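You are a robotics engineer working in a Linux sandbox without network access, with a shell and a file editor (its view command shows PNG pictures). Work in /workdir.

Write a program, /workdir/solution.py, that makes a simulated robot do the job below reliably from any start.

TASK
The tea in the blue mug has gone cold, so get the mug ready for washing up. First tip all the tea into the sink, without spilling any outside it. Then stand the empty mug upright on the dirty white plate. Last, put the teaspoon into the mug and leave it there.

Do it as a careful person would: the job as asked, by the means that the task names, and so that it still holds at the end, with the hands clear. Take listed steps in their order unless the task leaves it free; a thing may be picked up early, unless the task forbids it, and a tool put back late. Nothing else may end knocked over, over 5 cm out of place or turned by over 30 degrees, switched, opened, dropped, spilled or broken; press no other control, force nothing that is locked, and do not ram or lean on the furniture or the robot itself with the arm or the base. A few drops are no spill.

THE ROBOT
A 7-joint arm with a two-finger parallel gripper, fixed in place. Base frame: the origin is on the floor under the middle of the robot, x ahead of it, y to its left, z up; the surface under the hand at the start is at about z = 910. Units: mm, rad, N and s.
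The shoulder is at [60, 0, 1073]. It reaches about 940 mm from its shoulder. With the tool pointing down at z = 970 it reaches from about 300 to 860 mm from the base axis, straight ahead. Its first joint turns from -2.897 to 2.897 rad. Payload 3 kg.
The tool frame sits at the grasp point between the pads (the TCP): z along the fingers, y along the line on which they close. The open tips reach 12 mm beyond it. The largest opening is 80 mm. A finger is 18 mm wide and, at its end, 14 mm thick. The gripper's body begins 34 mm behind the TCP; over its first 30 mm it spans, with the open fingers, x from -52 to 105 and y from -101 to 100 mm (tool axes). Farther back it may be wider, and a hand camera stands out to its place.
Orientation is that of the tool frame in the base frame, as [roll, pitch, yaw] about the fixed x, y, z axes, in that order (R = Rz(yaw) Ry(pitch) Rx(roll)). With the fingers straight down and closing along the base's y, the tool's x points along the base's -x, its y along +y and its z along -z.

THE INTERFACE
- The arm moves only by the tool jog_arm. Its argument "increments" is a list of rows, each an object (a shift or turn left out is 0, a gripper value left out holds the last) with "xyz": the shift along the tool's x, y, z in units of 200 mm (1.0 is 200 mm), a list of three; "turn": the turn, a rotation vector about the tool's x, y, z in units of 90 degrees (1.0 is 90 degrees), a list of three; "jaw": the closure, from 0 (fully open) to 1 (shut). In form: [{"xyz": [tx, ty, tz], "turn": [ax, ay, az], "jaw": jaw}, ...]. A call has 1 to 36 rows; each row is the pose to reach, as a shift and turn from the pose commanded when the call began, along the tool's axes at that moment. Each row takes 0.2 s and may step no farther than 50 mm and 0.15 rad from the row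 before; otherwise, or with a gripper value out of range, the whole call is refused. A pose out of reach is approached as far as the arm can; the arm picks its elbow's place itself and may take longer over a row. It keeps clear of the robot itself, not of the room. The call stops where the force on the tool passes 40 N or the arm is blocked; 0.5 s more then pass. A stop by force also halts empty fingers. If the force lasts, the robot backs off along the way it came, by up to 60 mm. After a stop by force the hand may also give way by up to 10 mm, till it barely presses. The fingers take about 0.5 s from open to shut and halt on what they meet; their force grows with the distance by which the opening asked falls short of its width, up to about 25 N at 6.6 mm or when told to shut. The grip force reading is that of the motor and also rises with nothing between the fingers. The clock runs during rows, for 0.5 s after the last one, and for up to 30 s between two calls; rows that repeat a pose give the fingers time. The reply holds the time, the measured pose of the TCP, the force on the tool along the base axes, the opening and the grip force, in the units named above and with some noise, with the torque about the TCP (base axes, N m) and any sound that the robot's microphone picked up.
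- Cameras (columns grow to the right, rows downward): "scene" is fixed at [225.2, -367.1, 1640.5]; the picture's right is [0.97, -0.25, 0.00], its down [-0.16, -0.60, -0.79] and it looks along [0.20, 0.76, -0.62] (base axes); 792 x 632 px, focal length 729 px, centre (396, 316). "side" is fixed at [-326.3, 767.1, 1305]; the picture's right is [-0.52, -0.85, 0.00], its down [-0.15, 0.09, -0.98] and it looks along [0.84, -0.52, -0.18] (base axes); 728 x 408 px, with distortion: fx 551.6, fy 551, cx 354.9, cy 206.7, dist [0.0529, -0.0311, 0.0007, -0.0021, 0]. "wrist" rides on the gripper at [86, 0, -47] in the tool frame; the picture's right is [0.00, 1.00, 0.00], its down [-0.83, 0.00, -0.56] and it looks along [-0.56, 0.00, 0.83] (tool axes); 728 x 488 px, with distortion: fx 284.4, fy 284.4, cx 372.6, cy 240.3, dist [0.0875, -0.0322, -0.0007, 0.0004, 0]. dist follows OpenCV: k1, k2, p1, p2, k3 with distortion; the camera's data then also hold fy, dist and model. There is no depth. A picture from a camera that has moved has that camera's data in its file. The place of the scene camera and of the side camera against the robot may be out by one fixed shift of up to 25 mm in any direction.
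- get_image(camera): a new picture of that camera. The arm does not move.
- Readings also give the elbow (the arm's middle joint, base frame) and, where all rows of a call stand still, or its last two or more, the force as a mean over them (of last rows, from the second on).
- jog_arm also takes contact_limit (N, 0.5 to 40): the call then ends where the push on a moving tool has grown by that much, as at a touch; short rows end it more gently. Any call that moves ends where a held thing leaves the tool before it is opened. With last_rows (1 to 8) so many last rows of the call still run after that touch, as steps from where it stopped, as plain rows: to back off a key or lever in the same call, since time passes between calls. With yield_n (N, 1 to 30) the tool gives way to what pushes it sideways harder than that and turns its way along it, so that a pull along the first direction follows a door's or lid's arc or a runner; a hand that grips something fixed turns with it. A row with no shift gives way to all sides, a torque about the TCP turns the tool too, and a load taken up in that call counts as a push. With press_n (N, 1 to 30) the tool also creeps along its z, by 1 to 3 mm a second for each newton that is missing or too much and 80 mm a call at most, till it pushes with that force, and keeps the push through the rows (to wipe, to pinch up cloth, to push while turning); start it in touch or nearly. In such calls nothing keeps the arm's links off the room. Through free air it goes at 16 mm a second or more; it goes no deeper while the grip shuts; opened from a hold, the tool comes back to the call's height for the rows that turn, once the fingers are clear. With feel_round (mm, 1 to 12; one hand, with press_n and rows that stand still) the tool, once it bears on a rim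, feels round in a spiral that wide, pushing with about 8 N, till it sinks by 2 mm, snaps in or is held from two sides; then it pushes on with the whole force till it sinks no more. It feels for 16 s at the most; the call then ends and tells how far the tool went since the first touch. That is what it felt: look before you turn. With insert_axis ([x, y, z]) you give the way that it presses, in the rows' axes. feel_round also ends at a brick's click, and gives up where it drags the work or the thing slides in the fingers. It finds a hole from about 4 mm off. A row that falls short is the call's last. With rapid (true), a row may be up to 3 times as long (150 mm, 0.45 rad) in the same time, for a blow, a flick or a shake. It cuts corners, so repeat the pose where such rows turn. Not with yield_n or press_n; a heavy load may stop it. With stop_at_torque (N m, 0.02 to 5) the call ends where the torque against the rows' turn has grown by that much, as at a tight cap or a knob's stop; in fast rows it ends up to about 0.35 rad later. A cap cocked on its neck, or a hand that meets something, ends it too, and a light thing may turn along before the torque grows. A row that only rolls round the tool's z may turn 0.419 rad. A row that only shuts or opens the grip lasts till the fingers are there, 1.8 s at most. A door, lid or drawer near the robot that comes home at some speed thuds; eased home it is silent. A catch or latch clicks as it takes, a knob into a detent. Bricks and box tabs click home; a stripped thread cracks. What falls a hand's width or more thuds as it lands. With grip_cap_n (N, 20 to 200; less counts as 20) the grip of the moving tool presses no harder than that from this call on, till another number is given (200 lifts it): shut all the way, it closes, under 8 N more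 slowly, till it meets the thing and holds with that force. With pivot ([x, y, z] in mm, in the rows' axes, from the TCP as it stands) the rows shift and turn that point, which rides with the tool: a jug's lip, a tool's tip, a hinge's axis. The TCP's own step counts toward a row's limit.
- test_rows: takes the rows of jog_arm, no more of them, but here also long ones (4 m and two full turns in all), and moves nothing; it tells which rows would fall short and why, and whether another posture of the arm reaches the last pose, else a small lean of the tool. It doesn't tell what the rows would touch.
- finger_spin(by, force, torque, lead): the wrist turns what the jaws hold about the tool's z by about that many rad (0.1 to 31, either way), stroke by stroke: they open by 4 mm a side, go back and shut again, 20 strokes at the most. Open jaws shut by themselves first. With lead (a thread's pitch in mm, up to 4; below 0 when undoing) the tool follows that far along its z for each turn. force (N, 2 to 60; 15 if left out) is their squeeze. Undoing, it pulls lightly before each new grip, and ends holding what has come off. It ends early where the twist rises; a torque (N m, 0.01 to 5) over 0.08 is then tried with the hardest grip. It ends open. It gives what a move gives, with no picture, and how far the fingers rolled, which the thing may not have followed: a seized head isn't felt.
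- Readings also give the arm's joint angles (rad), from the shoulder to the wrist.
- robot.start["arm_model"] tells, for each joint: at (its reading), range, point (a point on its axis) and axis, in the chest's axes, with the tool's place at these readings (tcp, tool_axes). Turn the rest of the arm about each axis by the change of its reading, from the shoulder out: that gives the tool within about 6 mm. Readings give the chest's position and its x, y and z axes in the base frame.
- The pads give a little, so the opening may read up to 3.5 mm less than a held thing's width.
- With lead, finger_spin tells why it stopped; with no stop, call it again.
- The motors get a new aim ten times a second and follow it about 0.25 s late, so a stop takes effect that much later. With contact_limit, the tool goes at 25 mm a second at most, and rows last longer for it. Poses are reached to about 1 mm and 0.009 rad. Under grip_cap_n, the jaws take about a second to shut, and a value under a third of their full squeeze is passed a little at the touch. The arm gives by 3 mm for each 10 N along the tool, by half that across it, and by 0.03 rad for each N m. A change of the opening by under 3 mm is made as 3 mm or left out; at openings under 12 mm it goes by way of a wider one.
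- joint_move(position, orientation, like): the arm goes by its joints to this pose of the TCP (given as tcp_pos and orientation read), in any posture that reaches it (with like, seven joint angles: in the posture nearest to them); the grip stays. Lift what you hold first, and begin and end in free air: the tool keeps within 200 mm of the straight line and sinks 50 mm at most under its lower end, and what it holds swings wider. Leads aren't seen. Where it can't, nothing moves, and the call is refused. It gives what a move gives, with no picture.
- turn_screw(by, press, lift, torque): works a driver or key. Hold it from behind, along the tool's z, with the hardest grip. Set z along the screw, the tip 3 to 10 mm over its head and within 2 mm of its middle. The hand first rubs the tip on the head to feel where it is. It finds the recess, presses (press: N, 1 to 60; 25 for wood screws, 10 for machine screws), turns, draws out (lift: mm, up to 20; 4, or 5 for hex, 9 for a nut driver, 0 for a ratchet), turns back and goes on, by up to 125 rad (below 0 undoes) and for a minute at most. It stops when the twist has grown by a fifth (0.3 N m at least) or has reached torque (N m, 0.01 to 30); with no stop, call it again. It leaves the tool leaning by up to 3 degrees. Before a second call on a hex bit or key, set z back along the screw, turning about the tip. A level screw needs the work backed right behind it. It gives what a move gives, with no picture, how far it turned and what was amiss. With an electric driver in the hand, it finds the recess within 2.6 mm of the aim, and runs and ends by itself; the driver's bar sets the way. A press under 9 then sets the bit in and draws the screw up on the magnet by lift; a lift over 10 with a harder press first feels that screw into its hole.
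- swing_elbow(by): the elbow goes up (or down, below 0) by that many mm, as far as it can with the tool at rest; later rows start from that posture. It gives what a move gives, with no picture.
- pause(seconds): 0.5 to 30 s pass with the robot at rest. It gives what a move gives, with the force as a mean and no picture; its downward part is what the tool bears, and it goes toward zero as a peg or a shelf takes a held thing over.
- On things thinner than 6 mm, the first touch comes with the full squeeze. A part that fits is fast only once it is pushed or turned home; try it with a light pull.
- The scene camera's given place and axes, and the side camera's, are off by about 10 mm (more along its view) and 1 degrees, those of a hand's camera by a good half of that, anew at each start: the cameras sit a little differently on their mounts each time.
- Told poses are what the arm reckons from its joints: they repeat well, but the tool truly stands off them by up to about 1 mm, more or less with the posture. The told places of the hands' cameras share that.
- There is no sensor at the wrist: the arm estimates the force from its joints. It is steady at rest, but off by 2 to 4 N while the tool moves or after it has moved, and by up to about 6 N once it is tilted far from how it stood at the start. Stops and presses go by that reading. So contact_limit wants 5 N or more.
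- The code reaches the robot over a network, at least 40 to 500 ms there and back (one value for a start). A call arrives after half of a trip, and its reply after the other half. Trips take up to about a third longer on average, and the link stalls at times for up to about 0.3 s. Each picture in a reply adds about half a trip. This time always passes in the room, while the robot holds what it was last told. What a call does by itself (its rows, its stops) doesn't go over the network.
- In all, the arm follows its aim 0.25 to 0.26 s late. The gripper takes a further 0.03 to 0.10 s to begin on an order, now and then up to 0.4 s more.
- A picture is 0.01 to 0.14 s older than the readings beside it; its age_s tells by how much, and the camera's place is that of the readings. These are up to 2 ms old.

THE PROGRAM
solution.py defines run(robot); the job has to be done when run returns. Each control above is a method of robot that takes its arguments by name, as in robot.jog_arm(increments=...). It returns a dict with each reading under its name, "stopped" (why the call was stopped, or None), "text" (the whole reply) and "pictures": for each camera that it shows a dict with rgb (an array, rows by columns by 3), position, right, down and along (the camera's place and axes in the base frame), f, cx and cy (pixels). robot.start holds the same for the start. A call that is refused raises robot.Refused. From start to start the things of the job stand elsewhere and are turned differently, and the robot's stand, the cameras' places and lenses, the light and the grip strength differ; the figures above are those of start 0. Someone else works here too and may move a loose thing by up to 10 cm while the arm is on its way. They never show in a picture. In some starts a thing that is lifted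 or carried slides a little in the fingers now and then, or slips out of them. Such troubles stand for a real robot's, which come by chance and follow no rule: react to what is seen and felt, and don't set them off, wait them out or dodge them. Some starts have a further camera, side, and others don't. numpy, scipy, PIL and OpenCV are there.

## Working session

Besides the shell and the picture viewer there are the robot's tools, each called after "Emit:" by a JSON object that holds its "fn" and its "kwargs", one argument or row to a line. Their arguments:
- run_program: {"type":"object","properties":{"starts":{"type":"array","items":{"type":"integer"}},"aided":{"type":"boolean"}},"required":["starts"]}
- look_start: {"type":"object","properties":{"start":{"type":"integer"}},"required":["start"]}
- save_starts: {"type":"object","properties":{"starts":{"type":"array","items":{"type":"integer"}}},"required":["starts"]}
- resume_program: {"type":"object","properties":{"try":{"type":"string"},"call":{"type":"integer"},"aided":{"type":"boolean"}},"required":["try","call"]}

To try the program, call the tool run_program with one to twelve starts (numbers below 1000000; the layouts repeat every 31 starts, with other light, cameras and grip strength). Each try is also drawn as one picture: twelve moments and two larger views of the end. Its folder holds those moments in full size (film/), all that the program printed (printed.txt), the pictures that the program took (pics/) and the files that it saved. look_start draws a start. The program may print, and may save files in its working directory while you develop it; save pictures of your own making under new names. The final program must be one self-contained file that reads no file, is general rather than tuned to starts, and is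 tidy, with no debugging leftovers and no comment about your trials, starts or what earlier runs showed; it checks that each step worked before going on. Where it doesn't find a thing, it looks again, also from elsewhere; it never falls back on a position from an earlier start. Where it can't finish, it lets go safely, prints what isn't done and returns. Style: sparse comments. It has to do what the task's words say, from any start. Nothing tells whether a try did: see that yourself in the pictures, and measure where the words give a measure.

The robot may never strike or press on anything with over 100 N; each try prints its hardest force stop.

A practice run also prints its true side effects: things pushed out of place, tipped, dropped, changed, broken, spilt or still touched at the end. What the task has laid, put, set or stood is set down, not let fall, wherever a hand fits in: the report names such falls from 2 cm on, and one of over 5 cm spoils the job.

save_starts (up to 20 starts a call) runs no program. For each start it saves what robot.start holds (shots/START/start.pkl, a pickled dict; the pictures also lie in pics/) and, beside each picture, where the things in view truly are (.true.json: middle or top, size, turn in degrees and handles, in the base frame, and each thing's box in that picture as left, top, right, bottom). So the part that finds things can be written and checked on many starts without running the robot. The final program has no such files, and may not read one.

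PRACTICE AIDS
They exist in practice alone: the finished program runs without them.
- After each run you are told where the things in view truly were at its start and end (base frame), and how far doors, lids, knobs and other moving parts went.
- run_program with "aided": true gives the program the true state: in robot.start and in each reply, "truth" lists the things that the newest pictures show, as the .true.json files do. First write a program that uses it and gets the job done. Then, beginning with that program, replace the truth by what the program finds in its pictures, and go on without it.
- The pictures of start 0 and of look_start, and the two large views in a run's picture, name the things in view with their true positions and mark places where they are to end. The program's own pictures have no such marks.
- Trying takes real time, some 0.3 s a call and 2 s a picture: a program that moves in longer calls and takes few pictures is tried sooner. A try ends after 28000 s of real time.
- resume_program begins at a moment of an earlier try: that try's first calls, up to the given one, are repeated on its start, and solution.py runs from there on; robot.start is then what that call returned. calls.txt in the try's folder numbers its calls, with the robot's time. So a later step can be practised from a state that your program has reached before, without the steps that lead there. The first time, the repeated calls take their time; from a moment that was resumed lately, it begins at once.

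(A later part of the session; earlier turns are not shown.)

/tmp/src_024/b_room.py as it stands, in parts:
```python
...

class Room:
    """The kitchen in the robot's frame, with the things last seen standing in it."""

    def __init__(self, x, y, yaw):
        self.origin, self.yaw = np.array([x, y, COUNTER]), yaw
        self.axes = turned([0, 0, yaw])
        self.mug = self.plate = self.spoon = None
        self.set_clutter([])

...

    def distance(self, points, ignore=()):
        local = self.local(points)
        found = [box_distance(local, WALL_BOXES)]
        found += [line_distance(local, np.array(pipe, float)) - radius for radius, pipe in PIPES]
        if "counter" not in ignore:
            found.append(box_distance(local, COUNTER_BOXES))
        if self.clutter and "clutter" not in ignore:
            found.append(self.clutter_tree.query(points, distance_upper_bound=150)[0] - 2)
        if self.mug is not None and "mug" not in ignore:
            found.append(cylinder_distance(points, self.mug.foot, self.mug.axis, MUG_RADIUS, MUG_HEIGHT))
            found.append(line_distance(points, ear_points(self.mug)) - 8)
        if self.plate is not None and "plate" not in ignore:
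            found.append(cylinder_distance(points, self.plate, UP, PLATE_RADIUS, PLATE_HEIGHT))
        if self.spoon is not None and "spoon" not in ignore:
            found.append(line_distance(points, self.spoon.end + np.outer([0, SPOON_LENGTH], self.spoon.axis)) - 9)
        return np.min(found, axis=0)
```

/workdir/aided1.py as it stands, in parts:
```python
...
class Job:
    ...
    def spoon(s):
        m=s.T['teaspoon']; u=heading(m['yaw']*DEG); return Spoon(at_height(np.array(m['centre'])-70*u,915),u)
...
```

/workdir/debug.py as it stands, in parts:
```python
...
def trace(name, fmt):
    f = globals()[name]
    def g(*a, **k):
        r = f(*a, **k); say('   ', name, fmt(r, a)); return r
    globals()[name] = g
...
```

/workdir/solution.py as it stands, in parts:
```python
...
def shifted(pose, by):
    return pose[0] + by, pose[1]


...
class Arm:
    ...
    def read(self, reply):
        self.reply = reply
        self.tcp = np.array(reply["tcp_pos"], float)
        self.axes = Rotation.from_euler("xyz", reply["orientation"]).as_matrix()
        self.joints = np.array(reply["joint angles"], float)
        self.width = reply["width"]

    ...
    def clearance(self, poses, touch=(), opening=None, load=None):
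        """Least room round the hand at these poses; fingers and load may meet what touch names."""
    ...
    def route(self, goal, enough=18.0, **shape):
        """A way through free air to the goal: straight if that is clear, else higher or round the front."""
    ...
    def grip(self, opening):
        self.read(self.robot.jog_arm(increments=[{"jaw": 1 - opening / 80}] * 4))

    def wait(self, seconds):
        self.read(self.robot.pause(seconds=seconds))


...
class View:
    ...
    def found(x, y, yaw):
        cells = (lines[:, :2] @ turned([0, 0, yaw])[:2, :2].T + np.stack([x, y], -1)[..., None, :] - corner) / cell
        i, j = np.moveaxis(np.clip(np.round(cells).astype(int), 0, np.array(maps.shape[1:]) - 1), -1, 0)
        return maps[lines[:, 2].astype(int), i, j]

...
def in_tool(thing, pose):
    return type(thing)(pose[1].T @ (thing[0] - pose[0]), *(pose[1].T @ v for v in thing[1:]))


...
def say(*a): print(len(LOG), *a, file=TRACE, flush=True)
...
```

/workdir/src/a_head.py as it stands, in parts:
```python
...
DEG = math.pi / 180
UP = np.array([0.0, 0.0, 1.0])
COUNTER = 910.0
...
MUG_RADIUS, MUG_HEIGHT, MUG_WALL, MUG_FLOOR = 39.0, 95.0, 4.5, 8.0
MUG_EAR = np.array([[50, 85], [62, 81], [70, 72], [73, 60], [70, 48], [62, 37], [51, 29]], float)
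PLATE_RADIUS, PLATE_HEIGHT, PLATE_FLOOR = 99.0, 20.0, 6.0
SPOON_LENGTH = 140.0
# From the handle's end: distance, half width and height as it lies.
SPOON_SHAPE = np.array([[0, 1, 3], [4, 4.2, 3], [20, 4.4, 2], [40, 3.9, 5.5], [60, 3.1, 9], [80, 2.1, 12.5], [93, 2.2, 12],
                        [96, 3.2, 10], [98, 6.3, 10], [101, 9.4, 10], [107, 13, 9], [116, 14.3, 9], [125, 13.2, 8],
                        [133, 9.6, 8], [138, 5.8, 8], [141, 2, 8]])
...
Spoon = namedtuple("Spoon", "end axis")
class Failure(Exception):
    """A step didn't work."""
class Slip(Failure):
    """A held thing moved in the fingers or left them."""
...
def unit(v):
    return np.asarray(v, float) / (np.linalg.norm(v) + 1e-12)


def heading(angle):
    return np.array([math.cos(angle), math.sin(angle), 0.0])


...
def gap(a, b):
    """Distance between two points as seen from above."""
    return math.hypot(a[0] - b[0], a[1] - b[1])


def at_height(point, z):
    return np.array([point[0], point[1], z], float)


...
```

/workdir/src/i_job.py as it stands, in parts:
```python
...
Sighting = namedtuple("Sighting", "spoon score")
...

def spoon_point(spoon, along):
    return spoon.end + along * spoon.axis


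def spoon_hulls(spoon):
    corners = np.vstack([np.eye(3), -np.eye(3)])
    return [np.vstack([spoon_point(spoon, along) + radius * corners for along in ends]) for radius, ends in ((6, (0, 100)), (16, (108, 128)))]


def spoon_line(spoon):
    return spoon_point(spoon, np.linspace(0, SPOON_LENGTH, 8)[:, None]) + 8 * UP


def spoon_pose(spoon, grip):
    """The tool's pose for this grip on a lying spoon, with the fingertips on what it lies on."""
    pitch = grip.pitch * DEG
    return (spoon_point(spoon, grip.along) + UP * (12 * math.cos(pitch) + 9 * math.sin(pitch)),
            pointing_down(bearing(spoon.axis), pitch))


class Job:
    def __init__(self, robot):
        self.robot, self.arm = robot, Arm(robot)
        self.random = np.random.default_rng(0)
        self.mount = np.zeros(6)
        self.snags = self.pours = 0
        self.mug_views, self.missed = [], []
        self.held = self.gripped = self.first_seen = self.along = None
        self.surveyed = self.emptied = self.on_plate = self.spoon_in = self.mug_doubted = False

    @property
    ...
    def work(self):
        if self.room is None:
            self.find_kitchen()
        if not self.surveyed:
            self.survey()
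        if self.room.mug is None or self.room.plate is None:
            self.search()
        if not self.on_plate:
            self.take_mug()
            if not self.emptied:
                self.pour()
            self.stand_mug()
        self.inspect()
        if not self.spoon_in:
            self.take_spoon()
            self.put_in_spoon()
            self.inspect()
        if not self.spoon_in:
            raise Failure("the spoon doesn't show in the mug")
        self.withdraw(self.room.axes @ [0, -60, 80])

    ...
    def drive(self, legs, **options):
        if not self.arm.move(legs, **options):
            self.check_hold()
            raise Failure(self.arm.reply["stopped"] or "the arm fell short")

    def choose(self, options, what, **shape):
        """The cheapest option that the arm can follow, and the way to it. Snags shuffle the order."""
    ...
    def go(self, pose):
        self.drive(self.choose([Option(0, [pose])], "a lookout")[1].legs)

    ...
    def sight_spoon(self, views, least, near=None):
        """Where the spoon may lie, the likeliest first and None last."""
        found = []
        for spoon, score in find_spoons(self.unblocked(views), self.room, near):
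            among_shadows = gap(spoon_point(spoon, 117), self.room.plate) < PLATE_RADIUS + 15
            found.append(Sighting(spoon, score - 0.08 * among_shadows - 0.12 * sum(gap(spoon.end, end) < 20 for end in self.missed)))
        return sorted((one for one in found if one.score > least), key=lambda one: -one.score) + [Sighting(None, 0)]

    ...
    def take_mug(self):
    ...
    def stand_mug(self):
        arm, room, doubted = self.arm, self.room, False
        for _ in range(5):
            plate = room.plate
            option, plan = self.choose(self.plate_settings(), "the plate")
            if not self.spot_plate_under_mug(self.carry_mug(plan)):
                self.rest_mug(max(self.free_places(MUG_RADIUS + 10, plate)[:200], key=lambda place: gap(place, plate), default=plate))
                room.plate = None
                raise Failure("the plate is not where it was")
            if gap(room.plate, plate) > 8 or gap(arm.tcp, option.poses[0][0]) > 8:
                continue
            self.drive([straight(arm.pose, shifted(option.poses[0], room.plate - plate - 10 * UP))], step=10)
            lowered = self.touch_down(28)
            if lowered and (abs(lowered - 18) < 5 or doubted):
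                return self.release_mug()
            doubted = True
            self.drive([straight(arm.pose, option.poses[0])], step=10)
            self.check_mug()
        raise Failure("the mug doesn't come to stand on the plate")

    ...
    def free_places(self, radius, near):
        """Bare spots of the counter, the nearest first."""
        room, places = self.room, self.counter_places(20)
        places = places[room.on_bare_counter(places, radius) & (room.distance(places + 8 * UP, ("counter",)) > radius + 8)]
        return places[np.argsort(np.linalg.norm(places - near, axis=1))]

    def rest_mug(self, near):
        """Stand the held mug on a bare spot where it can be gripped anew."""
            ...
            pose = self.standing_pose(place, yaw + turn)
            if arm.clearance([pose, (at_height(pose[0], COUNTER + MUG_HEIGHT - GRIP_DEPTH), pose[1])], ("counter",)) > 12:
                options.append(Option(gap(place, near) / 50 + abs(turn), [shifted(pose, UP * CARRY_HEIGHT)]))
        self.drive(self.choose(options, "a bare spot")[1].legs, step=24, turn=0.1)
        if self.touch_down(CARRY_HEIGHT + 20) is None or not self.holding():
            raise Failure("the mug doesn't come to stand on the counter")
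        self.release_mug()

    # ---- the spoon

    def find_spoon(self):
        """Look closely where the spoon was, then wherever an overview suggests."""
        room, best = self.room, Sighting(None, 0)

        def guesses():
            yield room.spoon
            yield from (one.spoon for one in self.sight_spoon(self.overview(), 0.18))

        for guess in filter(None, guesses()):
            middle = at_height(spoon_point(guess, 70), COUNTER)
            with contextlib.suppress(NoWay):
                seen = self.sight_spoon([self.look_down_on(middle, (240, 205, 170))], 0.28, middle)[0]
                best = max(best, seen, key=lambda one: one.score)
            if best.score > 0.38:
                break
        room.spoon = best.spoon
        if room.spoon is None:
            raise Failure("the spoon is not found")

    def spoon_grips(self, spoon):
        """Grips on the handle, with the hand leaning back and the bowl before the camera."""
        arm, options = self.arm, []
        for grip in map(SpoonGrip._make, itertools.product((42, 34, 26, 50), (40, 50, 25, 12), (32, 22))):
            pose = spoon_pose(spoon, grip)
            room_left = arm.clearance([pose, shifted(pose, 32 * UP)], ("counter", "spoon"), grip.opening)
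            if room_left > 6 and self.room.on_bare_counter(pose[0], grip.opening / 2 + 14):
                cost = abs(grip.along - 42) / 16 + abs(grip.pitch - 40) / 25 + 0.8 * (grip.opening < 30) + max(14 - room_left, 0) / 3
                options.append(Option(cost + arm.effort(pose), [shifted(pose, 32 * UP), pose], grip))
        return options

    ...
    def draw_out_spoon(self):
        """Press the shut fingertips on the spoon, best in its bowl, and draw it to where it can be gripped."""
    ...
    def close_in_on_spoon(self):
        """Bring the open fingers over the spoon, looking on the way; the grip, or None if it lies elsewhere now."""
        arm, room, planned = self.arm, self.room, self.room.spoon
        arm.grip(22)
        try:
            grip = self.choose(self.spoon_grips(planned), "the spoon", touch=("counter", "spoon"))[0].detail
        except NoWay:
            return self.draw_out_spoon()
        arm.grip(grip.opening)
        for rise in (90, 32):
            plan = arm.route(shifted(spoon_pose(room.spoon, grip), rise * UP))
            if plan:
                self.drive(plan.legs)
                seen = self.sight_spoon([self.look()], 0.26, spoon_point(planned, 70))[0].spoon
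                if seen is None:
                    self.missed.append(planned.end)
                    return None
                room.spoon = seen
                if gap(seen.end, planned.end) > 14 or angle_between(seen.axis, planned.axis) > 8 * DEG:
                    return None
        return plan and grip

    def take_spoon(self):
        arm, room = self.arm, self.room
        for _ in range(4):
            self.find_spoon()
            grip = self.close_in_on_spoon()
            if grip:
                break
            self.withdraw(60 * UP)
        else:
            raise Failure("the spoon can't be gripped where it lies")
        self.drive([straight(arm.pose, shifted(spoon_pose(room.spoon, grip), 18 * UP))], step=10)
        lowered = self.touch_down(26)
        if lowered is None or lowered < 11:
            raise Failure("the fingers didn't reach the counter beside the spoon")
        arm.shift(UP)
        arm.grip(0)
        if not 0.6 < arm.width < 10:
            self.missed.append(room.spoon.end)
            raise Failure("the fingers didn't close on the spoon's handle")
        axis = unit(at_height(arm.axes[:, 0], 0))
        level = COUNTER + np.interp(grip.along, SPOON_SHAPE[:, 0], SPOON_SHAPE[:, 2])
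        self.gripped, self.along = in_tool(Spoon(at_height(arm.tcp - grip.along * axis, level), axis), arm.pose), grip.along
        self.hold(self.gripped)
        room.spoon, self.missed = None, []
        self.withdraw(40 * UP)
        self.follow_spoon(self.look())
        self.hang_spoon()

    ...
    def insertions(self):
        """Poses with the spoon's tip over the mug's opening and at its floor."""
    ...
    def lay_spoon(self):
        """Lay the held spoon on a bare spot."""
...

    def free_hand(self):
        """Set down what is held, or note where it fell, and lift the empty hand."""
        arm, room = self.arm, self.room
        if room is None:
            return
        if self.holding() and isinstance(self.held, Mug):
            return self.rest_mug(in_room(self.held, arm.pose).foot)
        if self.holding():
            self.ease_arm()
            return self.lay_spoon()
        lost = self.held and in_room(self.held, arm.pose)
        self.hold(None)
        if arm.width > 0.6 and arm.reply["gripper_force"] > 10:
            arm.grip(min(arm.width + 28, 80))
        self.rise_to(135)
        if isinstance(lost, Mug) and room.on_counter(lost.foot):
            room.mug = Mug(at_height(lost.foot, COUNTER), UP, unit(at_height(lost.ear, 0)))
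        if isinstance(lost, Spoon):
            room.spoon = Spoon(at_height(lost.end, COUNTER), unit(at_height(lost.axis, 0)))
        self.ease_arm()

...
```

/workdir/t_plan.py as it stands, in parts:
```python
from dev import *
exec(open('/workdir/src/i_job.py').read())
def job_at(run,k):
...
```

```bash
cd /workdir && cp -r src src_v32 && python - <<'E'
import re
def sub(f,a,b,n=1):
    s=open(f).read(); assert s.count(a)>=1,(f,a); assert n!=1 or s.count(a)==1,(f,a,s.count(a)); open(f,'w').write(s.replace(a,b))
H,R,J='src/a_head.py','src/b_room.py','src/i_job.py'
sub(H,"PLATE_RADIUS, PLATE_HEIGHT, PLATE_FLOOR = 99.0, 20.0, 6.0\nSPOON_LENGTH = 140.0",
      "PLATE_RADIUS, PLATE_WELL, PLATE_HEIGHT, PLATE_FLOOR = 99.0, 60.0, 20.0, 6.0\nSPOON_LENGTH, SPOON_BALANCE = 140.0, 85.0")
sub(J,'''def spoon_point(spoon, along):
    return spoon.end + along * spoon.axis


''','')
sub(J,'''def spoon_line(spoon):
    return spoon_point(spoon, np.linspace(0, SPOON_LENGTH, 8)[:, None]) + 8 * UP


''','')
sub(R,'''class Room:''','''def spoon_point(spoon, along):
    return spoon.end + along * spoon.axis


def spoon_line(spoon):
    return spoon_point(spoon, np.linspace(0, SPOON_LENGTH, 8)[:, None]) + 8 * UP


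class Room:''')
sub(R,'''    def distance(self, points, ignore=()):''','''    def over_plate(self, spoon):
        return min(gap(point, self.plate) for point in spoon_line(spoon)) < PLATE_RADIUS - 8

    def settled(self, spoon):
        """The spoon as it rests, with its weight as low as the plate lets it be."""
        if not self.over_plate(spoon):
            return spoon
        along = np.linspace(0, SPOON_LENGTH, 57)
        out = [gap(spoon_point(spoon, at), self.plate) for at in along]
        lift = np.interp(out, [PLATE_WELL, PLATE_RADIUS - 1, PLATE_RADIUS], [PLATE_FLOOR, PLATE_HEIGHT, 0]) \\
            - np.interp(along, [20, 80, 96, 115, 140], [0, 11, 8, 0, 7])
        height, rise = min(((lift - rise * (along - SPOON_BALANCE)).max(), rise) for rise in np.linspace(-0.4, 0.4, 41))
        return Spoon(at_height(spoon.end, COUNTER + height - rise * SPOON_BALANCE), unit(spoon.axis + rise * UP))

    def distance(self, points, ignore=()):''')
sub(J,'''            found.append(Sighting(spoon, score - 0.08 * among_shadows - 0.12 * sum(gap(spoon.end, end) < 20 for end in self.missed)))
''','''            misses = sum(gap(spoon.end, end) < 20 for end in self.missed)
            found.append(Sighting(self.room.settled(spoon), score - 0.08 * among_shadows - 0.12 * misses))
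''')
sub(J,'''        self.surveyed = self.emptied = self.on_plate = self.spoon_in = self.mug_doubted = False
''','''        self.surveyed = self.emptied = self.on_plate = self.spoon_in = False
        self.mug_doubted = self.plate_crowded = self.plate_cleared = False
''')
sub(J,'''        if not self.on_plate:
            self.take_mug()
''','''        if self.plate_crowded:
            self.clear_plate()
        if not self.on_plate:
            self.take_mug()
''')
sub(J,'''                self.rest_mug(max(self.free_places(MUG_RADIUS + 10, plate)[:200], key=lambda place: gap(place, plate), default=plate))
''','''                self.set_mug_aside()
''')
sub(J,'''    # ---- the spoon
''','''    def set_mug_aside(self):
        self.rest_mug([self.room.plate, *self.free_places(MUG_RADIUS + 10, self.room.plate)[:200]][-1])

    # ---- the spoon
''')
sub(J,'''        if room.spoon is None:
            raise Failure("the spoon is not found")
''','''        if room.spoon is None:
            self.plate_crowded |= self.along is not None and not self.plate_cleared
            raise Failure("the spoon is not found")
''')
sub(J,'''    def spoon_grips(self, spoon):''','''    def under_spoon(self):
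        """What the fingertips may touch as they take the spoon."""
        return ("counter", "spoon") + ("plate",) * self.room.over_plate(self.room.spoon)

    def spoon_grips(self, spoon):''')
sub(J,'''itertools.product((42, 34, 26, 50), (40, 50, 25, 12), (32, 22))''','''itertools.product((42, 34, 50), (40, 50, 25, 12), (32, 22))''')
sub(J,'''            room_left = arm.clearance([pose, shifted(pose, 32 * UP)], ("counter", "spoon"), grip.opening)''','''            room_left = arm.clearance([pose, shifted(pose, 32 * UP)], self.under_spoon(), grip.opening)''')
sub(J,'''"the spoon", touch=("counter", "spoon"))[0].detail
        except NoWay:
            return self.draw_out_spoon()
        arm.grip(grip.opening)
''','''"the spoon", touch=self.under_spoon())[0].detail
        except NoWay:
            if not room.over_plate(planned):
                return self.draw_out_spoon()
            self.plate_crowded = True
            self.missed.append(planned.end)
            raise
        arm.grip(grip.opening)
        if room.over_plate(planned):
            self.go(shifted(spoon_pose(planned, grip), 32 * UP))
            return grip
''')
sub(J,'''        if lowered is None or lowered < 11:
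            raise Failure("the fingers didn't reach the counter beside the spoon")
''','''        if (lowered or 26) < 7 if room.over_plate(room.spoon) else (lowered or 0) < 11:
            self.missed.append(room.spoon.end)
            raise Failure("the fingers didn't get down beside the spoon")
''')
sub(J,'''        axis = unit(at_height(arm.axes[:, 0], 0))
        level = COUNTER + np.interp(grip.along, SPOON_SHAPE[:, 0], SPOON_SHAPE[:, 2])
        self.gripped, self.along = in_tool(Spoon(at_height(arm.tcp - grip.along * axis, level), axis), arm.pose), grip.along
''','''        axis = unit(unit(at_height(arm.axes[:, 0], 0)) + room.spoon.axis[2] * UP)
        level = room.spoon.end[2] + np.interp(grip.along, SPOON_SHAPE[:, 0], SPOON_SHAPE[:, 2])
        self.gripped = in_tool(Spoon(at_height(arm.tcp - grip.along * axis, level), axis), arm.pose)
        self.along = grip.along
''')
sub(J,'''    def free_hand(self):''','''    def clear_plate(self):
        """Where the spoon has fallen beside the mug, set the mug aside and lay the spoon on the counter."""
        room = self.room
        if gap(room.mug.foot, room.plate) < PLATE_RADIUS:
            self.on_plate = False
            self.take_mug()
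            self.set_mug_aside()
            self.missed = []
        with contextlib.suppress(Failure):
            self.find_spoon()
        if room.spoon and room.over_plate(room.spoon):
            self.take_spoon()
            self.lay_spoon()
        self.plate_crowded, self.plate_cleared = False, True

    def free_hand(self):''')
E
cat > ex_drop.py <<'E'


_put = Job.put_in_spoon
def put(self):
    if hasattr(self, 'dropped'):
        return _put(self)
    self.dropped = True
    arm, mug = self.arm, self.room.mug
    rng = np.random.default_rng(int(abs(arm.tcp[0]) * 100))
    option, plan = self.choose(self.insertions(), "test", touch=("mug", "plate", "counter"))
    for _ in range(20):
        r, a = rng.uniform(52, 90), rng.uniform(0, 6.28)
        plan = arm.route(shifted(option.poses[0], r * heading(a) - 10 * UP))
        if plan: break
    self.drive(plan.legs, step=36)
    say('DROP', r, a)
    arm.grip(14); arm.wait(1); arm.grip(0)
    raise Slip("test drop")
Job.put_in_spoon = put
E
./build.sh && cat ex_drop.py >> solution.py && python - <<'E'
exec(open('/workdir/solution.py').read().split('import pickle, time, sys')[0])
r=Room(300,400,0); r.plate=np.array([600,200,910.])
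for end,a in (((790,200),180),((740,200),180),((660,130),90),((640,200),0),((540,200),0)):
    s=r.settled(Spoon(np.array([*end,910.]),heading(a*DEG))); print(s.end.round(1),s.axis.round(2),r.over_plate(s))
E
```

```text
[790.  200.  910.1] [-0.99  0.    0.12] True
[740.  200.  932.1] [-0.99  0.   -0.14] True
[660.  130.  929.3] [ 0.    1.   -0.06] True
[640.  200.  935.6] [ 0.98  0.   -0.21] True
[540.  200.  916.4] [1. 0. 0.] True
```

Emit:
{"fn": "run_program", "kwargs": {
  "starts": [0,1,2,3,4,6,9,10],
  "aided": true
}}

```text
start 0: the program ran to its end; ended at 638 s after 292 calls; force stops 0; side effects: none; picture: runs/033_start0/film.png
truly, at the start (base frame, mm): mug middle [370.0, 218.0, 957.0], turned 144.0 degrees; sink bowl middle [293.0, 673.0, 752.0], turned -45.0 degrees; side plate middle [564.0, 139.0, 920.0], turned 45.0 degrees; teaspoon middle [602.0, 324.0, 917.0], turned 110.0 degrees
truly, at the end (base frame, mm): mug middle [564.0, 127.0, 964.0], turned -37.0 degrees; sink bowl middle [293.0, 673.0, 752.0], turned -45.0 degrees; side plate middle [563.0, 140.0, 920.0], turned 44.0 degrees; teaspoon middle [537.0, 157.0, 987.0], turned -81.0 degrees; steel milk jug middle [677.0, -58.0, 965.0], turned -145.0 degrees; lid middle [867.0, 103.0, 1111.0], turned -40.0 degrees; long life milk carton middle [867.0, 103.0, 1011.0], turned -40.0 degrees
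truly, parts that move: tap spout turns from 0 (shut) to 60 (open) degrees: 0 at the start, 0 to 0 on the way, 0 at the end; soap pump slides from 0 (shut) to 13 (open) mm: -0 at the start, -0 to -0 on the way, -0 at the end; tap lever turns from 0 (shut) to 40 (open) degrees: 0 at the start, 0 to 0 on the way, 0 at the end
Setback: test drop
Setback: the spoon is not found
Setback: no clear way to a bare spot
Setback: no clear way to the spoon
Setback: the spoon is not found
Setback: stopped in row 13: the force on the tool changed by as much as was asked; the commanded pose now lies on the row's line, as far along as the tool got
Setback: stopped in row 13: the force on the tool changed by as much as was asked; the commanded pose now lies on the row's line, as far along as the tool got
Setback: stopped in row 12: the force on the tool changed by as much as was asked; the commanded pose now lies on the row's line, as far along as the tool got
Setback: the mug is not where it was
Setback: stopped in row 13: the force on the tool changed by as much as was asked; the commanded pose now lies on the row's line, as far along as the tool got
Setback: stopped in row 13: the force on the tool changed by as much as was asked; the commanded pose now lies on the row's line, as far along as the tool got
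Setback: the mug is not where it was
Setback: stopped in row 13: the force on the tool changed by as much as was asked; the commanded pose now lies on the row's line, as far along as the tool got

start 1: the program ran to its end; ended at 253 s after 113 calls; force stops 0; side effects: none; picture: runs/033_start1/film.png
truly, at the start (base frame, mm): mug middle [324.0, 435.0, 957.0], turned 45.0 degrees; sink bowl middle [257.0, 779.0, 752.0], turned -45.0 degrees; side plate middle [477.0, 282.0, 920.0], turned -78.0 degrees; teaspoon middle [445.0, 537.0, 917.0], turned -164.0 degrees
truly, at the end (base frame, mm): mug middle [494.0, 280.0, 964.0], turned -10.0 degrees; sink bowl middle [257.0, 779.0, 752.0], turned -45.0 degrees; side plate middle [477.0, 282.0, 920.0], turned -78.0 degrees; teaspoon middle [477.0, 299.0, 984.0], turned -87.0 degrees; steel milk jug middle [636.0, 43.0, 965.0], turned -145.0 degrees; lid middle [832.0, 209.0, 1111.0], turned -40.0 degrees; dish brush middle [672.0, 530.0, 930.0], turned 135.0 degrees; long life milk carton middle [832.0, 209.0, 1011.0], turned -40.0 degrees
truly, parts that move: tap spout turns from 0 (shut) to 60 (open) degrees: 0 at the start, 0 to 0 on the way, 0 at the end; soap pump slides from 0 (shut) to 13 (open) mm: -0 at the start, -0 to -0 on the way, -0 at the end; tap lever turns from 0 (shut) to 40 (open) degrees: 0 at the start, 0 to 0 on the way, 0 at the end; right service counter cupboard door turns from 0 (shut) to 94 (open) degrees: 0 at the start, 0 to 0 on the way, 0 at the end
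Setback: test drop

start 2: the program ran to its end; ended at 232 s after 114 calls; force stops 0; side effects: none; picture: runs/033_start2/film.png
truly, at the start (base frame, mm): mug middle [407.0, 446.0, 957.0], turned 45.0 degrees; sink bowl middle [257.0, 708.0, 752.0], turned -45.0 degrees; side plate middle [523.0, 130.0, 920.0], turned 153.0 degrees; teaspoon middle [508.0, 382.0, 917.0], turned -128.0 degrees
truly, at the end (base frame, mm): mug middle [541.0, 134.0, 964.0], turned -3.0 degrees; sink bowl middle [257.0, 708.0, 752.0], turned -45.0 degrees; side plate middle [524.0, 131.0, 920.0], turned 156.0 degrees; teaspoon middle [527.0, 151.0, 984.0], turned -104.0 degrees; steel milk jug middle [718.0, 54.0, 965.0], turned -145.0 degrees; lid middle [832.0, 139.0, 1111.0], turned -40.0 degrees; long life milk carton middle [832.0, 139.0, 1011.0], turned -40.0 degrees
truly, parts that move: tap spout turns from 0 (shut) to 60 (open) degrees: 0 at the start, 0 to 0 on the way, 0 at the end; soap pump slides from 0 (shut) to 13 (open) mm: -0 at the start, -0 to -0 on the way, -0 at the end; tap lever turns from 0 (shut) to 40 (open) degrees: 0 at the start, 0 to 0 on the way, 0 at the end; left service counter cupboard door turns from 0 (shut) to 94 (open) degrees: 0 at the start, 0 to 0 on the way, 0 at the end
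Setback: test drop

start 3: the program ran to its end; ended at 410 s after 189 calls; force stops 0; side effects: none; picture: runs/033_start3/film.png
truly, at the start (base frame, mm): mug middle [305.0, 301.0, 957.0], turned -127.0 degrees; sink bowl middle [222.0, 673.0, 752.0], turned -45.0 degrees; side plate middle [503.0, 129.0, 920.0], turned 43.0 degrees; teaspoon middle [385.0, 228.0, 917.0], turned -143.0 degrees; soap pump middle [559.0, 595.0, 1037.0], slid to -0.0 (shut 0.0, open 13.0)
truly, at the end (base frame, mm): mug middle [760.0, 224.0, 957.0], turned 32.0 degrees; sink bowl middle [222.0, 673.0, 752.0], turned -45.0 degrees; side plate middle [504.0, 129.0, 920.0], turned 43.0 degrees; teaspoon middle [455.0, 245.0, 917.0], turned -136.0 degrees; dish brush middle [636.0, 424.0, 930.0], turned 135.0 degrees; washing-up liquid middle [704.0, 506.0, 1022.0], turned -35.0 degrees; lid middle [796.0, 358.0, 1017.0], turned -45.0 degrees; soap pump middle [559.0, 595.0, 1037.0], slid to -0.0 (shut 0.0, open 13.0); tea tin middle [796.0, 358.0, 966.0], turned -45.0 degrees; long life milk carton middle [796.0, 103.0, 1011.0], turned -40.0 degrees; lid middle [796.0, 103.0, 1111.0], turned -40.0 degrees; steel milk jug middle [595.0, -69.0, 965.0], turned -145.0 degrees
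truly, parts that move: soap pump slides from 0 (shut) to 13 (open) mm: -0 at the start, -0 to -0 on the way, -0 at the end; tap spout turns from 0 (shut) to 60 (open) degrees: 0 at the start, 0 to 0 on the way, 0 at the end; tap lever turns from 0 (shut) to 40 (open) degrees: 0 at the start, 0 to 0 on the way, 0 at the end; left service counter cupboard door turns from 0 (shut) to 94 (open) degrees: 0 at the start, 0 to 0 on the way, 0 at the end
Setback: test drop
Setback: the fingers didn't close on the spoon's handle
Setback: the spoon is not found
Setback: no clear way to the mug
Setback: no clear way to the mug
Setback: no clear way to the mug
Setback: no clear way to the mug
Setback: no clear way to the mug
Setback: no clear way to the mug
Setback: no clear way to the mug
Setback: no clear way to the mug
Setback: no clear way to the mug
Setback: no clear way to the mug
Setback: no clear way to the mug
Setback: no clear way to the mug
Setback: no clear way to the mug
Setback: no clear way to the mug
Setback: no clear way to the mug
Setback: no clear way to the mug
Setback: no clear way to the mug
Setback: no clear way to the mug
Setback: no clear way to the mug
Setback: no clear way to the mug
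Setback: no clear way to the mug
Setback: no clear way to the mug
Setback: no clear way to the mug
Setback: no clear way to the mug
Setback: no clear way to the mug
Setback: no clear way to the mug
Setback: no clear way to the mug
Not done: the mug is not on the plate; the spoon is not in the mug

start 4: the program ran to its end; ended at 276 s after 147 calls; force stops 0; side effects: none; picture: runs/033_start4/film.png
truly, at the start (base frame, mm): mug middle [408.0, 377.0, 957.0], turned 45.0 degrees; sink bowl middle [257.0, 637.0, 752.0], turned -45.0 degrees; side plate middle [477.0, 146.0, 920.0], turned 85.0 degrees; teaspoon middle [651.0, 228.0, 917.0], turned -35.0 degrees; steel milk jug middle [720.0, -15.0, 965.0], turned -145.0 degrees; lid middle [832.0, 68.0, 1111.0], turned -40.0 degrees
truly, at the end (base frame, mm): mug middle [466.0, 161.0, 964.0], turned 126.0 degrees; sink bowl middle [257.0, 637.0, 752.0], turned -45.0 degrees; side plate middle [477.0, 146.0, 920.0], turned 85.0 degrees; teaspoon middle [478.0, 166.0, 985.0], turned -90.0 degrees; steel milk jug middle [720.0, -15.0, 965.0], turned -145.0 degrees; lid middle [832.0, 68.0, 1111.0], turned -40.0 degrees; dish brush middle [672.0, 389.0, 930.0], turned 135.0 degrees; long life milk carton middle [832.0, 68.0, 1011.0], turned -40.0 degrees
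truly, parts that move: tap spout turns from 0 (shut) to 60 (open) degrees: 0 at the start, 0 to 0 on the way, 0 at the end; soap pump slides from 0 (shut) to 13 (open) mm: -0 at the start, -0 to -0 on the way, -0 at the end; tap lever turns from 0 (shut) to 40 (open) degrees: 0 at the start, 0 to 0 on the way, 0 at the end; left service counter cupboard door turns from 0 (shut) to 94 (open) degrees: 0 at the start, 0 to 0 on the way, 0 at the end
Setback: the spoon left the fingers
Setback: test drop
Setback: no clear way to the mug's opening

start 6: the program ran to its end; ended at 1250 s after 508 calls; force stops 0; side effects: none; picture: runs/033_start6/film.png
truly, at the start (base frame, mm): mug middle [162.0, -417.0, 957.0], turned -128.0 degrees; sink bowl middle [708.0, -257.0, 752.0], turned -135.0 degrees; side plate middle [226.0, -618.0, 920.0], turned -119.0 degrees; teaspoon middle [430.0, -519.0, 917.0], turned 129.0 degrees; tap spout middle [818.0, -367.0, 1182.0], turned to 0.0 degrees (shut 0.0, open 60.0)
truly, at the end (base frame, mm): mug middle [230.0, -635.0, 964.0], turned -73.0 degrees; sink bowl middle [708.0, -257.0, 752.0], turned -135.0 degrees; side plate middle [226.0, -618.0, 920.0], turned -120.0 degrees; teaspoon middle [288.0, -594.0, 925.0], turned 152.0 degrees; soap pump middle [630.0, -594.0, 1037.0], slid to -0.0 (shut 0.0, open 13.0); dish brush middle [460.0, -672.0, 930.0], turned 45.0 degrees; washing-up liquid middle [542.0, -740.0, 1022.0], turned -125.0 degrees; lid middle [393.0, -832.0, 1017.0], turned -135.0 degrees; tea tin middle [393.0, -832.0, 966.0], turned -135.0 degrees; tap lever middle [831.0, -464.0, 982.0], turned to 0.0 degrees (shut 0.0, open 40.0); tap spout middle [818.0, -367.0,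 1182.0], turned to 0.0 degrees (shut 0.0, open 60.0); lid middle [139.0, -832.0, 1111.0], turned -130.0 degrees; long life milk carton middle [139.0, -832.0, 1011.0], turned -130.0 degrees
truly, parts that move: tap spout turns from 0 (shut) to 60 (open) degrees: 0 at the start, 0 to 0 on the way, 0 at the end; soap pump slides from 0 (shut) to 13 (open) mm: -0 at the start, -0 to -0 on the way, -0 at the end; tap lever turns from 0 (shut) to 40 (open) degrees: 0 at the start, 0 to 0 on the way, 0 at the end
Setback: test drop
Setback: the spoon is not found
Setback: no clear way to a bare spot
Setback: the fingers didn't close on the spoon's handle
Setback: the spoon is not found
Setback: the spoon is not found
Setback: the fingers didn't close on the spoon's handle
Setback: the spoon is not found
Setback: the spoon is not found
Setback: the spoon is not found
Setback: the spoon is not found
Setback: the spoon is not found
Setback: the spoon is not found
Setback: the spoon is not found
Setback: the spoon is not found
Setback: there is still tea in the mug
Setback: the spoon is not found
Setback: the spoon is not found
Setback: the spoon is not found
Setback: the spoon is not found
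Setback: the spoon is not found
Setback: the spoon is not found
Setback: the spoon is not found
Setback: the spoon is not found
Setback: the spoon is not found
Setback: the spoon is not found
Setback: the spoon is not found
Setback: the spoon is not found
Setback: the spoon is not found
Setback: no clear way to the spoon
Not done: the spoon is not in the mug

start 9: the program ran to its end; ended at 334 s after 149 calls; force stops 0; side effects: none; picture: runs/033_start9/film.png
truly, at the start (base frame, mm): mug middle [221.0, 300.0, 957.0], turned 10.0 degrees; sink bowl middle [187.0, 708.0, 752.0], turned -45.0 degrees; side plate middle [401.0, 180.0, 920.0], turned 149.0 degrees; teaspoon middle [575.0, 310.0, 917.0], turned -5.0 degrees
truly, at the end (base frame, mm): mug middle [387.0, 193.0, 964.0], turned 135.0 degrees; sink bowl middle [187.0, 708.0, 752.0], turned -45.0 degrees; side plate middle [401.0, 180.0, 920.0], turned 149.0 degrees; teaspoon middle [394.0, 199.0, 986.0], turned -83.0 degrees; steel milk jug middle [567.0, -27.0, 965.0], turned -145.0 degrees; lid middle [761.0, 138.0, 1111.0], turned -40.0 degrees; long life milk carton middle [761.0, 138.0, 1011.0], turned -40.0 degrees; dish brush middle [601.0, 459.0, 930.0], turned 135.0 degrees
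truly, parts that move: tap spout turns from 0 (shut) to 60 (open) degrees: 0 at the start, 0 to 0 on the way, 0 at the end; soap pump slides from 0 (shut) to 13 (open) mm: -0 at the start, -0 to -0 on the way, -0 at the end; tap lever turns from 0 (shut) to 40 (open) degrees: 0 at the start, 0 to 0 on the way, 0 at the end; left service counter cupboard door turns from 0 (shut) to 94 (open) degrees: 0 at the start, 0 to 0 on the way, 0 at the end
Setback: the mug slid in the fingers
Setback: test drop
Setback: no clear way to the mug's opening

start 10: the program ran to its end; ended at 1255 s after 480 calls; force stops 0; side effects: none; picture: runs/033_start10/film.png
truly, at the start (base frame, mm): mug middle [384.0, 394.0, 957.0], turned -163.0 degrees; sink bowl middle [222.0, 673.0, 752.0], turned -45.0 degrees; side plate middle [613.0, 173.0, 920.0], turned 38.0 degrees; teaspoon middle [442.0, 289.0, 917.0], turned 30.0 degrees; tap spout middle [332.0, 783.0, 1182.0], turned to 0.0 degrees (shut 0.0, open 60.0)
truly, at the end (base frame, mm): mug middle [631.0, 180.0, 964.0], turned 25.0 degrees; sink bowl middle [222.0, 673.0, 752.0], turned -45.0 degrees; side plate middle [613.0, 173.0, 920.0], turned 38.0 degrees; teaspoon middle [673.0, 147.0, 930.0], turned -147.0 degrees; lid middle [796.0, 103.0, 1111.0], turned -40.0 degrees; steel milk jug middle [690.0, -45.0, 965.0], turned -145.0 degrees; long life milk carton middle [796.0, 103.0, 1011.0], turned -40.0 degrees
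truly, parts that move: tap spout turns from 0 (shut) to 60 (open) degrees: 0 at the start, 0 to 0 on the way, 0 at the end; soap pump slides from 0 (shut) to 13 (open) mm: -0 at the start, -0 to -0 on the way, -0 at the end; tap lever turns from 0 (shut) to 40 (open) degrees: 0 at the start, 0 to 0 on the way, 0 at the end; left service counter cupboard door turns from 0 (shut) to 94 (open) degrees: 0 at the start, 0 to 0 on the way, 0 at the end
Setback: test drop
Setback: no clear way to the spoon
Setback: no clear way to the spoon
Setback: no clear way to the spoon
Setback: no clear way to the spoon
Setback: the spoon is not found
Setback: the spoon is not found
Setback: there is still tea in the mug
Setback: the spoon is not found
Setback: the spoon is not found
Setback: the spoon is not found
Setback: the spoon is not found
Setback: the spoon is not found
Setback: the spoon is not found
Setback: the spoon is not found
Setback: the spoon is not found
Setback: the spoon is not found
Setback: the spoon is not found
Setback: the spoon is not found
Setback: the spoon is not found
Setback: the spoon is not found
Setback: the spoon is not found
Setback: the spoon is not found
Setback: the spoon is not found
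Setback: the spoon is not found
Setback: the spoon is not found
Setback: the spoon is not found
Setback: the spoon is not found
Setback: the spoon is not found
Setback: the spoon is not found
Not done: the spoon is not in the mug
```

```bash
cd /workdir && cat > dp.sh <<'E'
#!/bin/bash
for s in "$@"; do echo == $s; f=runs/${s/_/_start}/trace.txt; grep -n "DROP" $f | head -1 | cut -d: -f1 | xargs -I{} tail -n +{} $f | grep -vE "standing_mug|find_plate|free_hand t|FAIL in choose|view from above n|held_mug|fit_mount|a lookout" | sed -e 's/  */ /g; s/SpoonGrip//; s/ [0-9]*s$//; s/| joints.*//' | cut -c1-${W:-120} | head -${N:-45}; done
E
chmod +x dp.sh; ./dp.sh 033_0 033_3 033_6 033_10
```

```text
== 033_0
31 DROP 69.0917135047089 0.19072230940020218
31 inspect t 177.8
32 leaning_spoon 0.06
32 take_spoon t 182.2
32 find_spoon t 182.2
33 find_spoons [612.9 152.3 910. ] 78 0.22; [608.5 244.2 910. ] -57 0.19;
33 overview t 184.4
35 find_spoons [696.8 602.3 910. ] -153 0.31; [703.7 663.1 910. ] -123 0.22;
36 find_spoons [636. 242.9 910. ] -75 0.21; [699.2 473.6 910. ] 138 0.20;
37 find_spoons [696. 476.7 910. ] 138 0.27; [684.3 629.5 910. ] -111 0.25;
37 FAIL in find_spoon the spoon is not found tcp [296.5 136.7 161.2] w 0.0
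37 FAIL in take_spoon the spoon is not found tcp [296.5 136.7 161.2] w 0.0
37 take_mug t 210.6
37 choose the mug n=17 cost 0.9 legs 1 clear 19 strain 0.0
42 rest_mug t 228.9
42 FAIL in rest_mug no clear way to a bare spot tcp [ 548.9 -216.1 109.7] w 5.5
42 rest_mug t 231.0
42 choose a bare spot n=137 cost 3.1 legs 2 clear 23 strain 0.0
42 touch_down 13.100000000000023 z 987.8
43 find_spoon t 245.6
43 overview t 245.6
46 find_spoons [642.4 224.5 910. ] -93 0.27; [662.8 633.3 910. ] -114 0.22;
47 find_spoons [641.8 218.2 910. ] -105 0.41; [588. 235. 910.] -6 0.25;
48 find_spoons [761.6 394.5 910. ] -60 0.22; [644.3 336.3 910. ] 15 0.19;
48 take_spoon t 280.8
48 find_spoon t 280.8
49 find_spoons [644. 217.1 910. ] -108 0.39; [590.2 236.8 910. ] -12 0.23;
49 overview t 287.8
52 find_spoons [642.4 224.5 910. ] -93 0.49; [701. 606.5 910. ] -153 0.18;
53 find_spoons [634.7 216.7 910. ] -99 0.37; [627.8 122. 910. ] 90 0.29;
53 FAIL in take_spoon no clear way to the spoon tcp [601. -61.5 161. ] w 22.4
53 find_spoon t 326.1
54 find_spoons [633.5 217.4 910. ] -96 0.39; [629.4 122.6 910. ] 93 0.26;
54 overview t 328.6
57 find_spoons [639.6 227.4 910. ] -93 0.55; [672.7 600.8 910. ] 6 0.26;
58 find_spoons [636.1 215.1 910. ] -99 0.37; [627.8 121.8 910. ] 90 0.29;
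58 take_spoon t 356.4
58 find_spoon t 356.4
59 find_spoons [635.6 216.1 910. ] -99 0.38; [664. 148.3 910. ] 111 0.25;
59 overview t 360.3
62 find_spoons [643.8 231.6 910. ] -96 0.32; [663.8 138.3 910. ] 120 0.17;
63 find_spoons [641.8 215.3 910. ] -108 0.40; [582.3 240.7 910. ] -15 0.25;
63 FAIL in find_spoon the spoon is not found tcp [533.7 -37.6 161.6] w 22.4
63 FAIL in take_spoon the spoon is not found tcp [533.7 -37.6 161.6] w 22.4
63 find_spoon t 385.1
== 033_3
31 DROP 83.17420897651121 3.080058204622574
31 inspect t 177.6
32 leaning_spoon 0.04
32 take_spoon t 181.1
32 find_spoon t 181.1
33 find_spoons [446.3 211.7 910. ] -90 0.35; [464.9 131.1 910. ] 117 0.15;
33 overview t 183.7
36 find_spoons [449.2 208.8 910. ] -93 0.32; [551.1 172.2 910. ] 3 0.17;
37 find_spoons [450.9 212.7 910. ] -96 0.48; [466.7 112.3 910. ] 108 0.22;
37 choose the spoon n=18 cost 0.6 legs 1 clear 28 strain 0.0 (along=34, pitch=40, opening=32)
37 touch_down None z 925.2
37 FAIL in take_spoon the fingers didn't close on the spoon's handle tcp [ 461.8 -137.5 16.5] w 0.0
37 inspect t 226.6
38 leaning_spoon 0.10
38 take_spoon t 228.9
38 find_spoon t 228.9
39 find_spoons [465.4 212.4 910. ] -96 0.43; [476.6 294.4 910. ] -93 0.20;
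39 overview t 231.6
42 find_spoons [467.6 215.9 910. ] -96 0.48; [546.8 173.6 910. ] 6 0.18;
43 find_spoons [464.9 212.9 910. ] -96 0.40; [467.6 277.9 910. ] -84 0.21;
43 FAIL in find_spoon the spoon is not found tcp [ 484.8 -114.5 160.2] w 0.0
43 FAIL in take_spoon the spoon is not found tcp [ 484.8 -114.5 160.2] w 0.0
43 take_mug t 254.2
43 choose the mug n=17 cost 0.2 legs 1 clear 20 strain 0.0
48 rest_mug t 275.2
48 choose a bare spot n=14 cost 2.6 legs 3 clear 16 strain 0.0
48 touch_down 24.100000000000023 z 977.0
49 find_spoon t 295.7
49 overview t 295.7
52 find_spoons [469. 211.7 910. ] -96 0.44; [893.2 215.4 910. ] -24 0.28;
53 find_spoons [467.8 212.9 910. ] -93 0.52; [515.8 244.1 910. ] 147 0.15;
53 take_spoon t 318.7
53 find_spoon t 318.7
54 find_spoons [466.5 214.1 910. ] -93 0.48; [516. 243.9 910. ] 147 0.15;
54 choose the spoon n=18 cost 1.2 legs 1 clear 28 strain 0.0 (along=34, pitch=40, opening=32)
54 touch_down None z 931.1
55 held_spoon [ 5.2 -6. 5.8] 0.31 w7.8
55 lay_spoon t 345.8
55 choose a bare spot n=367 cost 0.6 legs 1 clear 23 strain 0.0
55 touch_down 44.60000000000002 z 925.3
55 take_mug t 361.4
55 FAIL in take_mug no clear way to the mug tcp [ 463.6 -103.3 76.4] w 36.0
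55 take_mug t 365.3
55 FAIL in take_mug no clear way to the mug tcp [ 463.7 -103.5 134.5] w 36.0
55 take_mug t 367.0
== 033_6
32 DROP 66.50999590601324 1.4236418918418277
32 inspect t 163.4
33 leaning_spoon 0.15
33 take_spoon t 172.0
33 find_spoon t 172.0
34 find_spoons [ 305.2 -608. 910. ] -15 0.26; [ 143.6 -407.5 910. ] -57 0.21;
34 overview t 174.2
37 find_spoons [ 632.2 -625.4 910. ] -84 0.30; [ 652.2 -701.7 910. ] 111 0.28;
37 FAIL in find_spoon the spoon is not found tcp [ 623.2 -259.2 272.1] w 0.0
37 FAIL in take_spoon the spoon is not found tcp [ 623.2 -259.2 272.1] w 0.0
37 take_mug t 188.8
37 choose the mug n=17 cost 0.1 legs 1 clear 20 strain 0.0
42 rest_mug t 205.8
42 FAIL in rest_mug no clear way to a bare spot tcp [564. -63.3 109.6] w 5.1
42 rest_mug t 207.5
42 choose a bare spot n=119 cost 3.1 legs 2 clear 18 strain 0.0
42 touch_down 23.600000000000023 z 977.5
43 find_spoon t 221.3
43 overview t 221.3
46 find_spoons [ 287.1 -600.7 910. ] 159 0.39; [ 639.4 -657.9 910. ] 114 0.17;
47 find_spoons [ 292. -600.2 910. ] 156 0.45; [ 263.5 -523.9 910. ] 150 0.37;
47 take_mug t 242.6
47 choose the mug n=16 cost 0.6 legs 1 clear 20 strain 0.0
49 choose the mug n=15 cost 0.4 legs 2 clear 20 strain 0.0
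54 stand_mug t 267.2
54 choose the plate n=36 cost 0.3 legs 2 clear 14 strain 0.0
57 touch_down 5.399999999999977 z 993.9
58 choose the plate n=36 cost 0.1 legs 1 clear 14 strain 0.0
59 touch_down 16.0 z 983.8
60 inspect t 294.4
61 leaning_spoon 0.09
61 take_spoon t 296.9
61 find_spoon t 296.9
62 find_spoons [ 288. -597. 910.] 150 0.42; [ 177.3 -396.4 910. ] -45 0.24;
62 overview t 300.0
65 find_spoons [ 288.5 -596.4 910. ] 150 0.23; [ 495.1 -641.3 910. ] 63 0.18;
66 find_spoons [ 346.6 -632.4 910. ] 135 0.31; [ 298.4 -604.2 910. ] -36 0.30;
66 choose the spoon n=2 cost 2.5 legs 2 clear 19 strain 0.0 (along=42, pitch=40, opening=32)
66 touch_down 14.299999999999955 z 944.7
66 FAIL in take_spoon the fingers didn't close on the spoon's handle tcp [529.4 -32.2 35.7] w 0.0
66 inspect t 348.9
67 leaning_spoon 0.32
67 take_spoon t 352.4
67 find_spoon t 352.4
68 find_spoons [ 291.4 -598. 910. ] 150 0.37; [ 500.8 -648.5 910. ] 72 0.23;
== 033_10
35 DROP 77.98129425074121 4.7348127124871535
35 inspect t 195.6
36 leaning_spoon 0.08
36 take_spoon t 204.7
36 find_spoon t 204.7
37 find_spoons [678.9 146.8 910. ] -149 0.46; [469.7 1.8 910. ] 46 0.20;
37 FAIL in take_spoon no clear way to the spoon tcp [ 730.4 -152.5 161.2] w 22.0
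37 take_mug t 210.4
37 choose the mug n=16 cost 0.3 legs 1 clear 20 strain 0.0
42 rest_mug t 225.6
42 choose a bare spot n=180 cost 0.1 legs 2 clear 23 strain 0.0
42 touch_down 24.600000000000023 z 976.4
43 find_spoon t 241.9
44 find_spoons [680.1 150. 910. ] -146 0.66; [601.5 95.5 910. ] 37 0.33;
44 take_spoon t 247.3
44 find_spoon t 247.3
45 find_spoons [677.2 151.8 910. ] -146 0.63; [604.2 94.4 910. ] 43 0.33;
45 FAIL in take_spoon no clear way to the spoon tcp [656.5 -43.3 161.4] w 22.3
45 find_spoon t 257.3
46 find_spoons [677. 150.7 910. ] -146 0.60; [602.7 94.8 910. ] 37 0.33;
46 take_spoon t 258.5
46 find_spoon t 258.5
47 find_spoons [678.3 151.1 910. ] -146 0.57; [602.5 93.7 910. ] 37 0.33;
47 overview t 263.7
50 find_spoons [686.2 150.9 910. ] -149 0.34; [604.6 107.6 910. ] 25 0.19;
51 find_spoons [284.8 395.6 910. ] -125 0.22; [232.9 354. 910. ] -143 0.18;
51 FAIL in take_spoon no clear way to the spoon tcp [ 211.9 -126.6 161.2] w 22.3
51 find_spoon t 297.3
52 find_spoons [679.6 151.5 910. ] -146 0.63; [602.3 101.2 910. ] 31 0.35;
52 overview t 302.1
54 find_spoons [682. 149.4 910. ] -149 0.51; [631.9 604.3 910. ] -152 0.25;
55 find_spoons [679. 151.1 910. ] -146 0.66; [603.2 96.6 910. ] 37 0.33;
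55 take_spoon t 324.0
55 find_spoon t 324.0
56 find_spoons [678.9 150.1 910. ] -146 0.65; [603. 98.4 910. ] 34 0.35;
56 overview t 328.1
59 find_spoons [680.5 150.8 910. ] -143 0.34; [631.9 607.1 910. ] -152 0.23;
59 FAIL in take_spoon no clear way to the spoon tcp [ 590.8 -245.7 269.8] w 22.3
59 find_spoon t 355.8
60 find_spoons [671.7 147.6 910. ] -146 0.65; [602.9 94.5 910. ] 37 0.30;
60 overview t 363.7
63 find_spoons [683.4 150.9 910. ] -149 0.39; [601.7 116.1 910. ] 13 0.19;
63 FAIL in find_spoon the spoon is not found tcp [ 555.5 -269.8 284.4] w 22.3
63 take_mug t 382.5
63 choose the mug n=16 cost 0.7 legs 1 clear 20 strain 0.0
```

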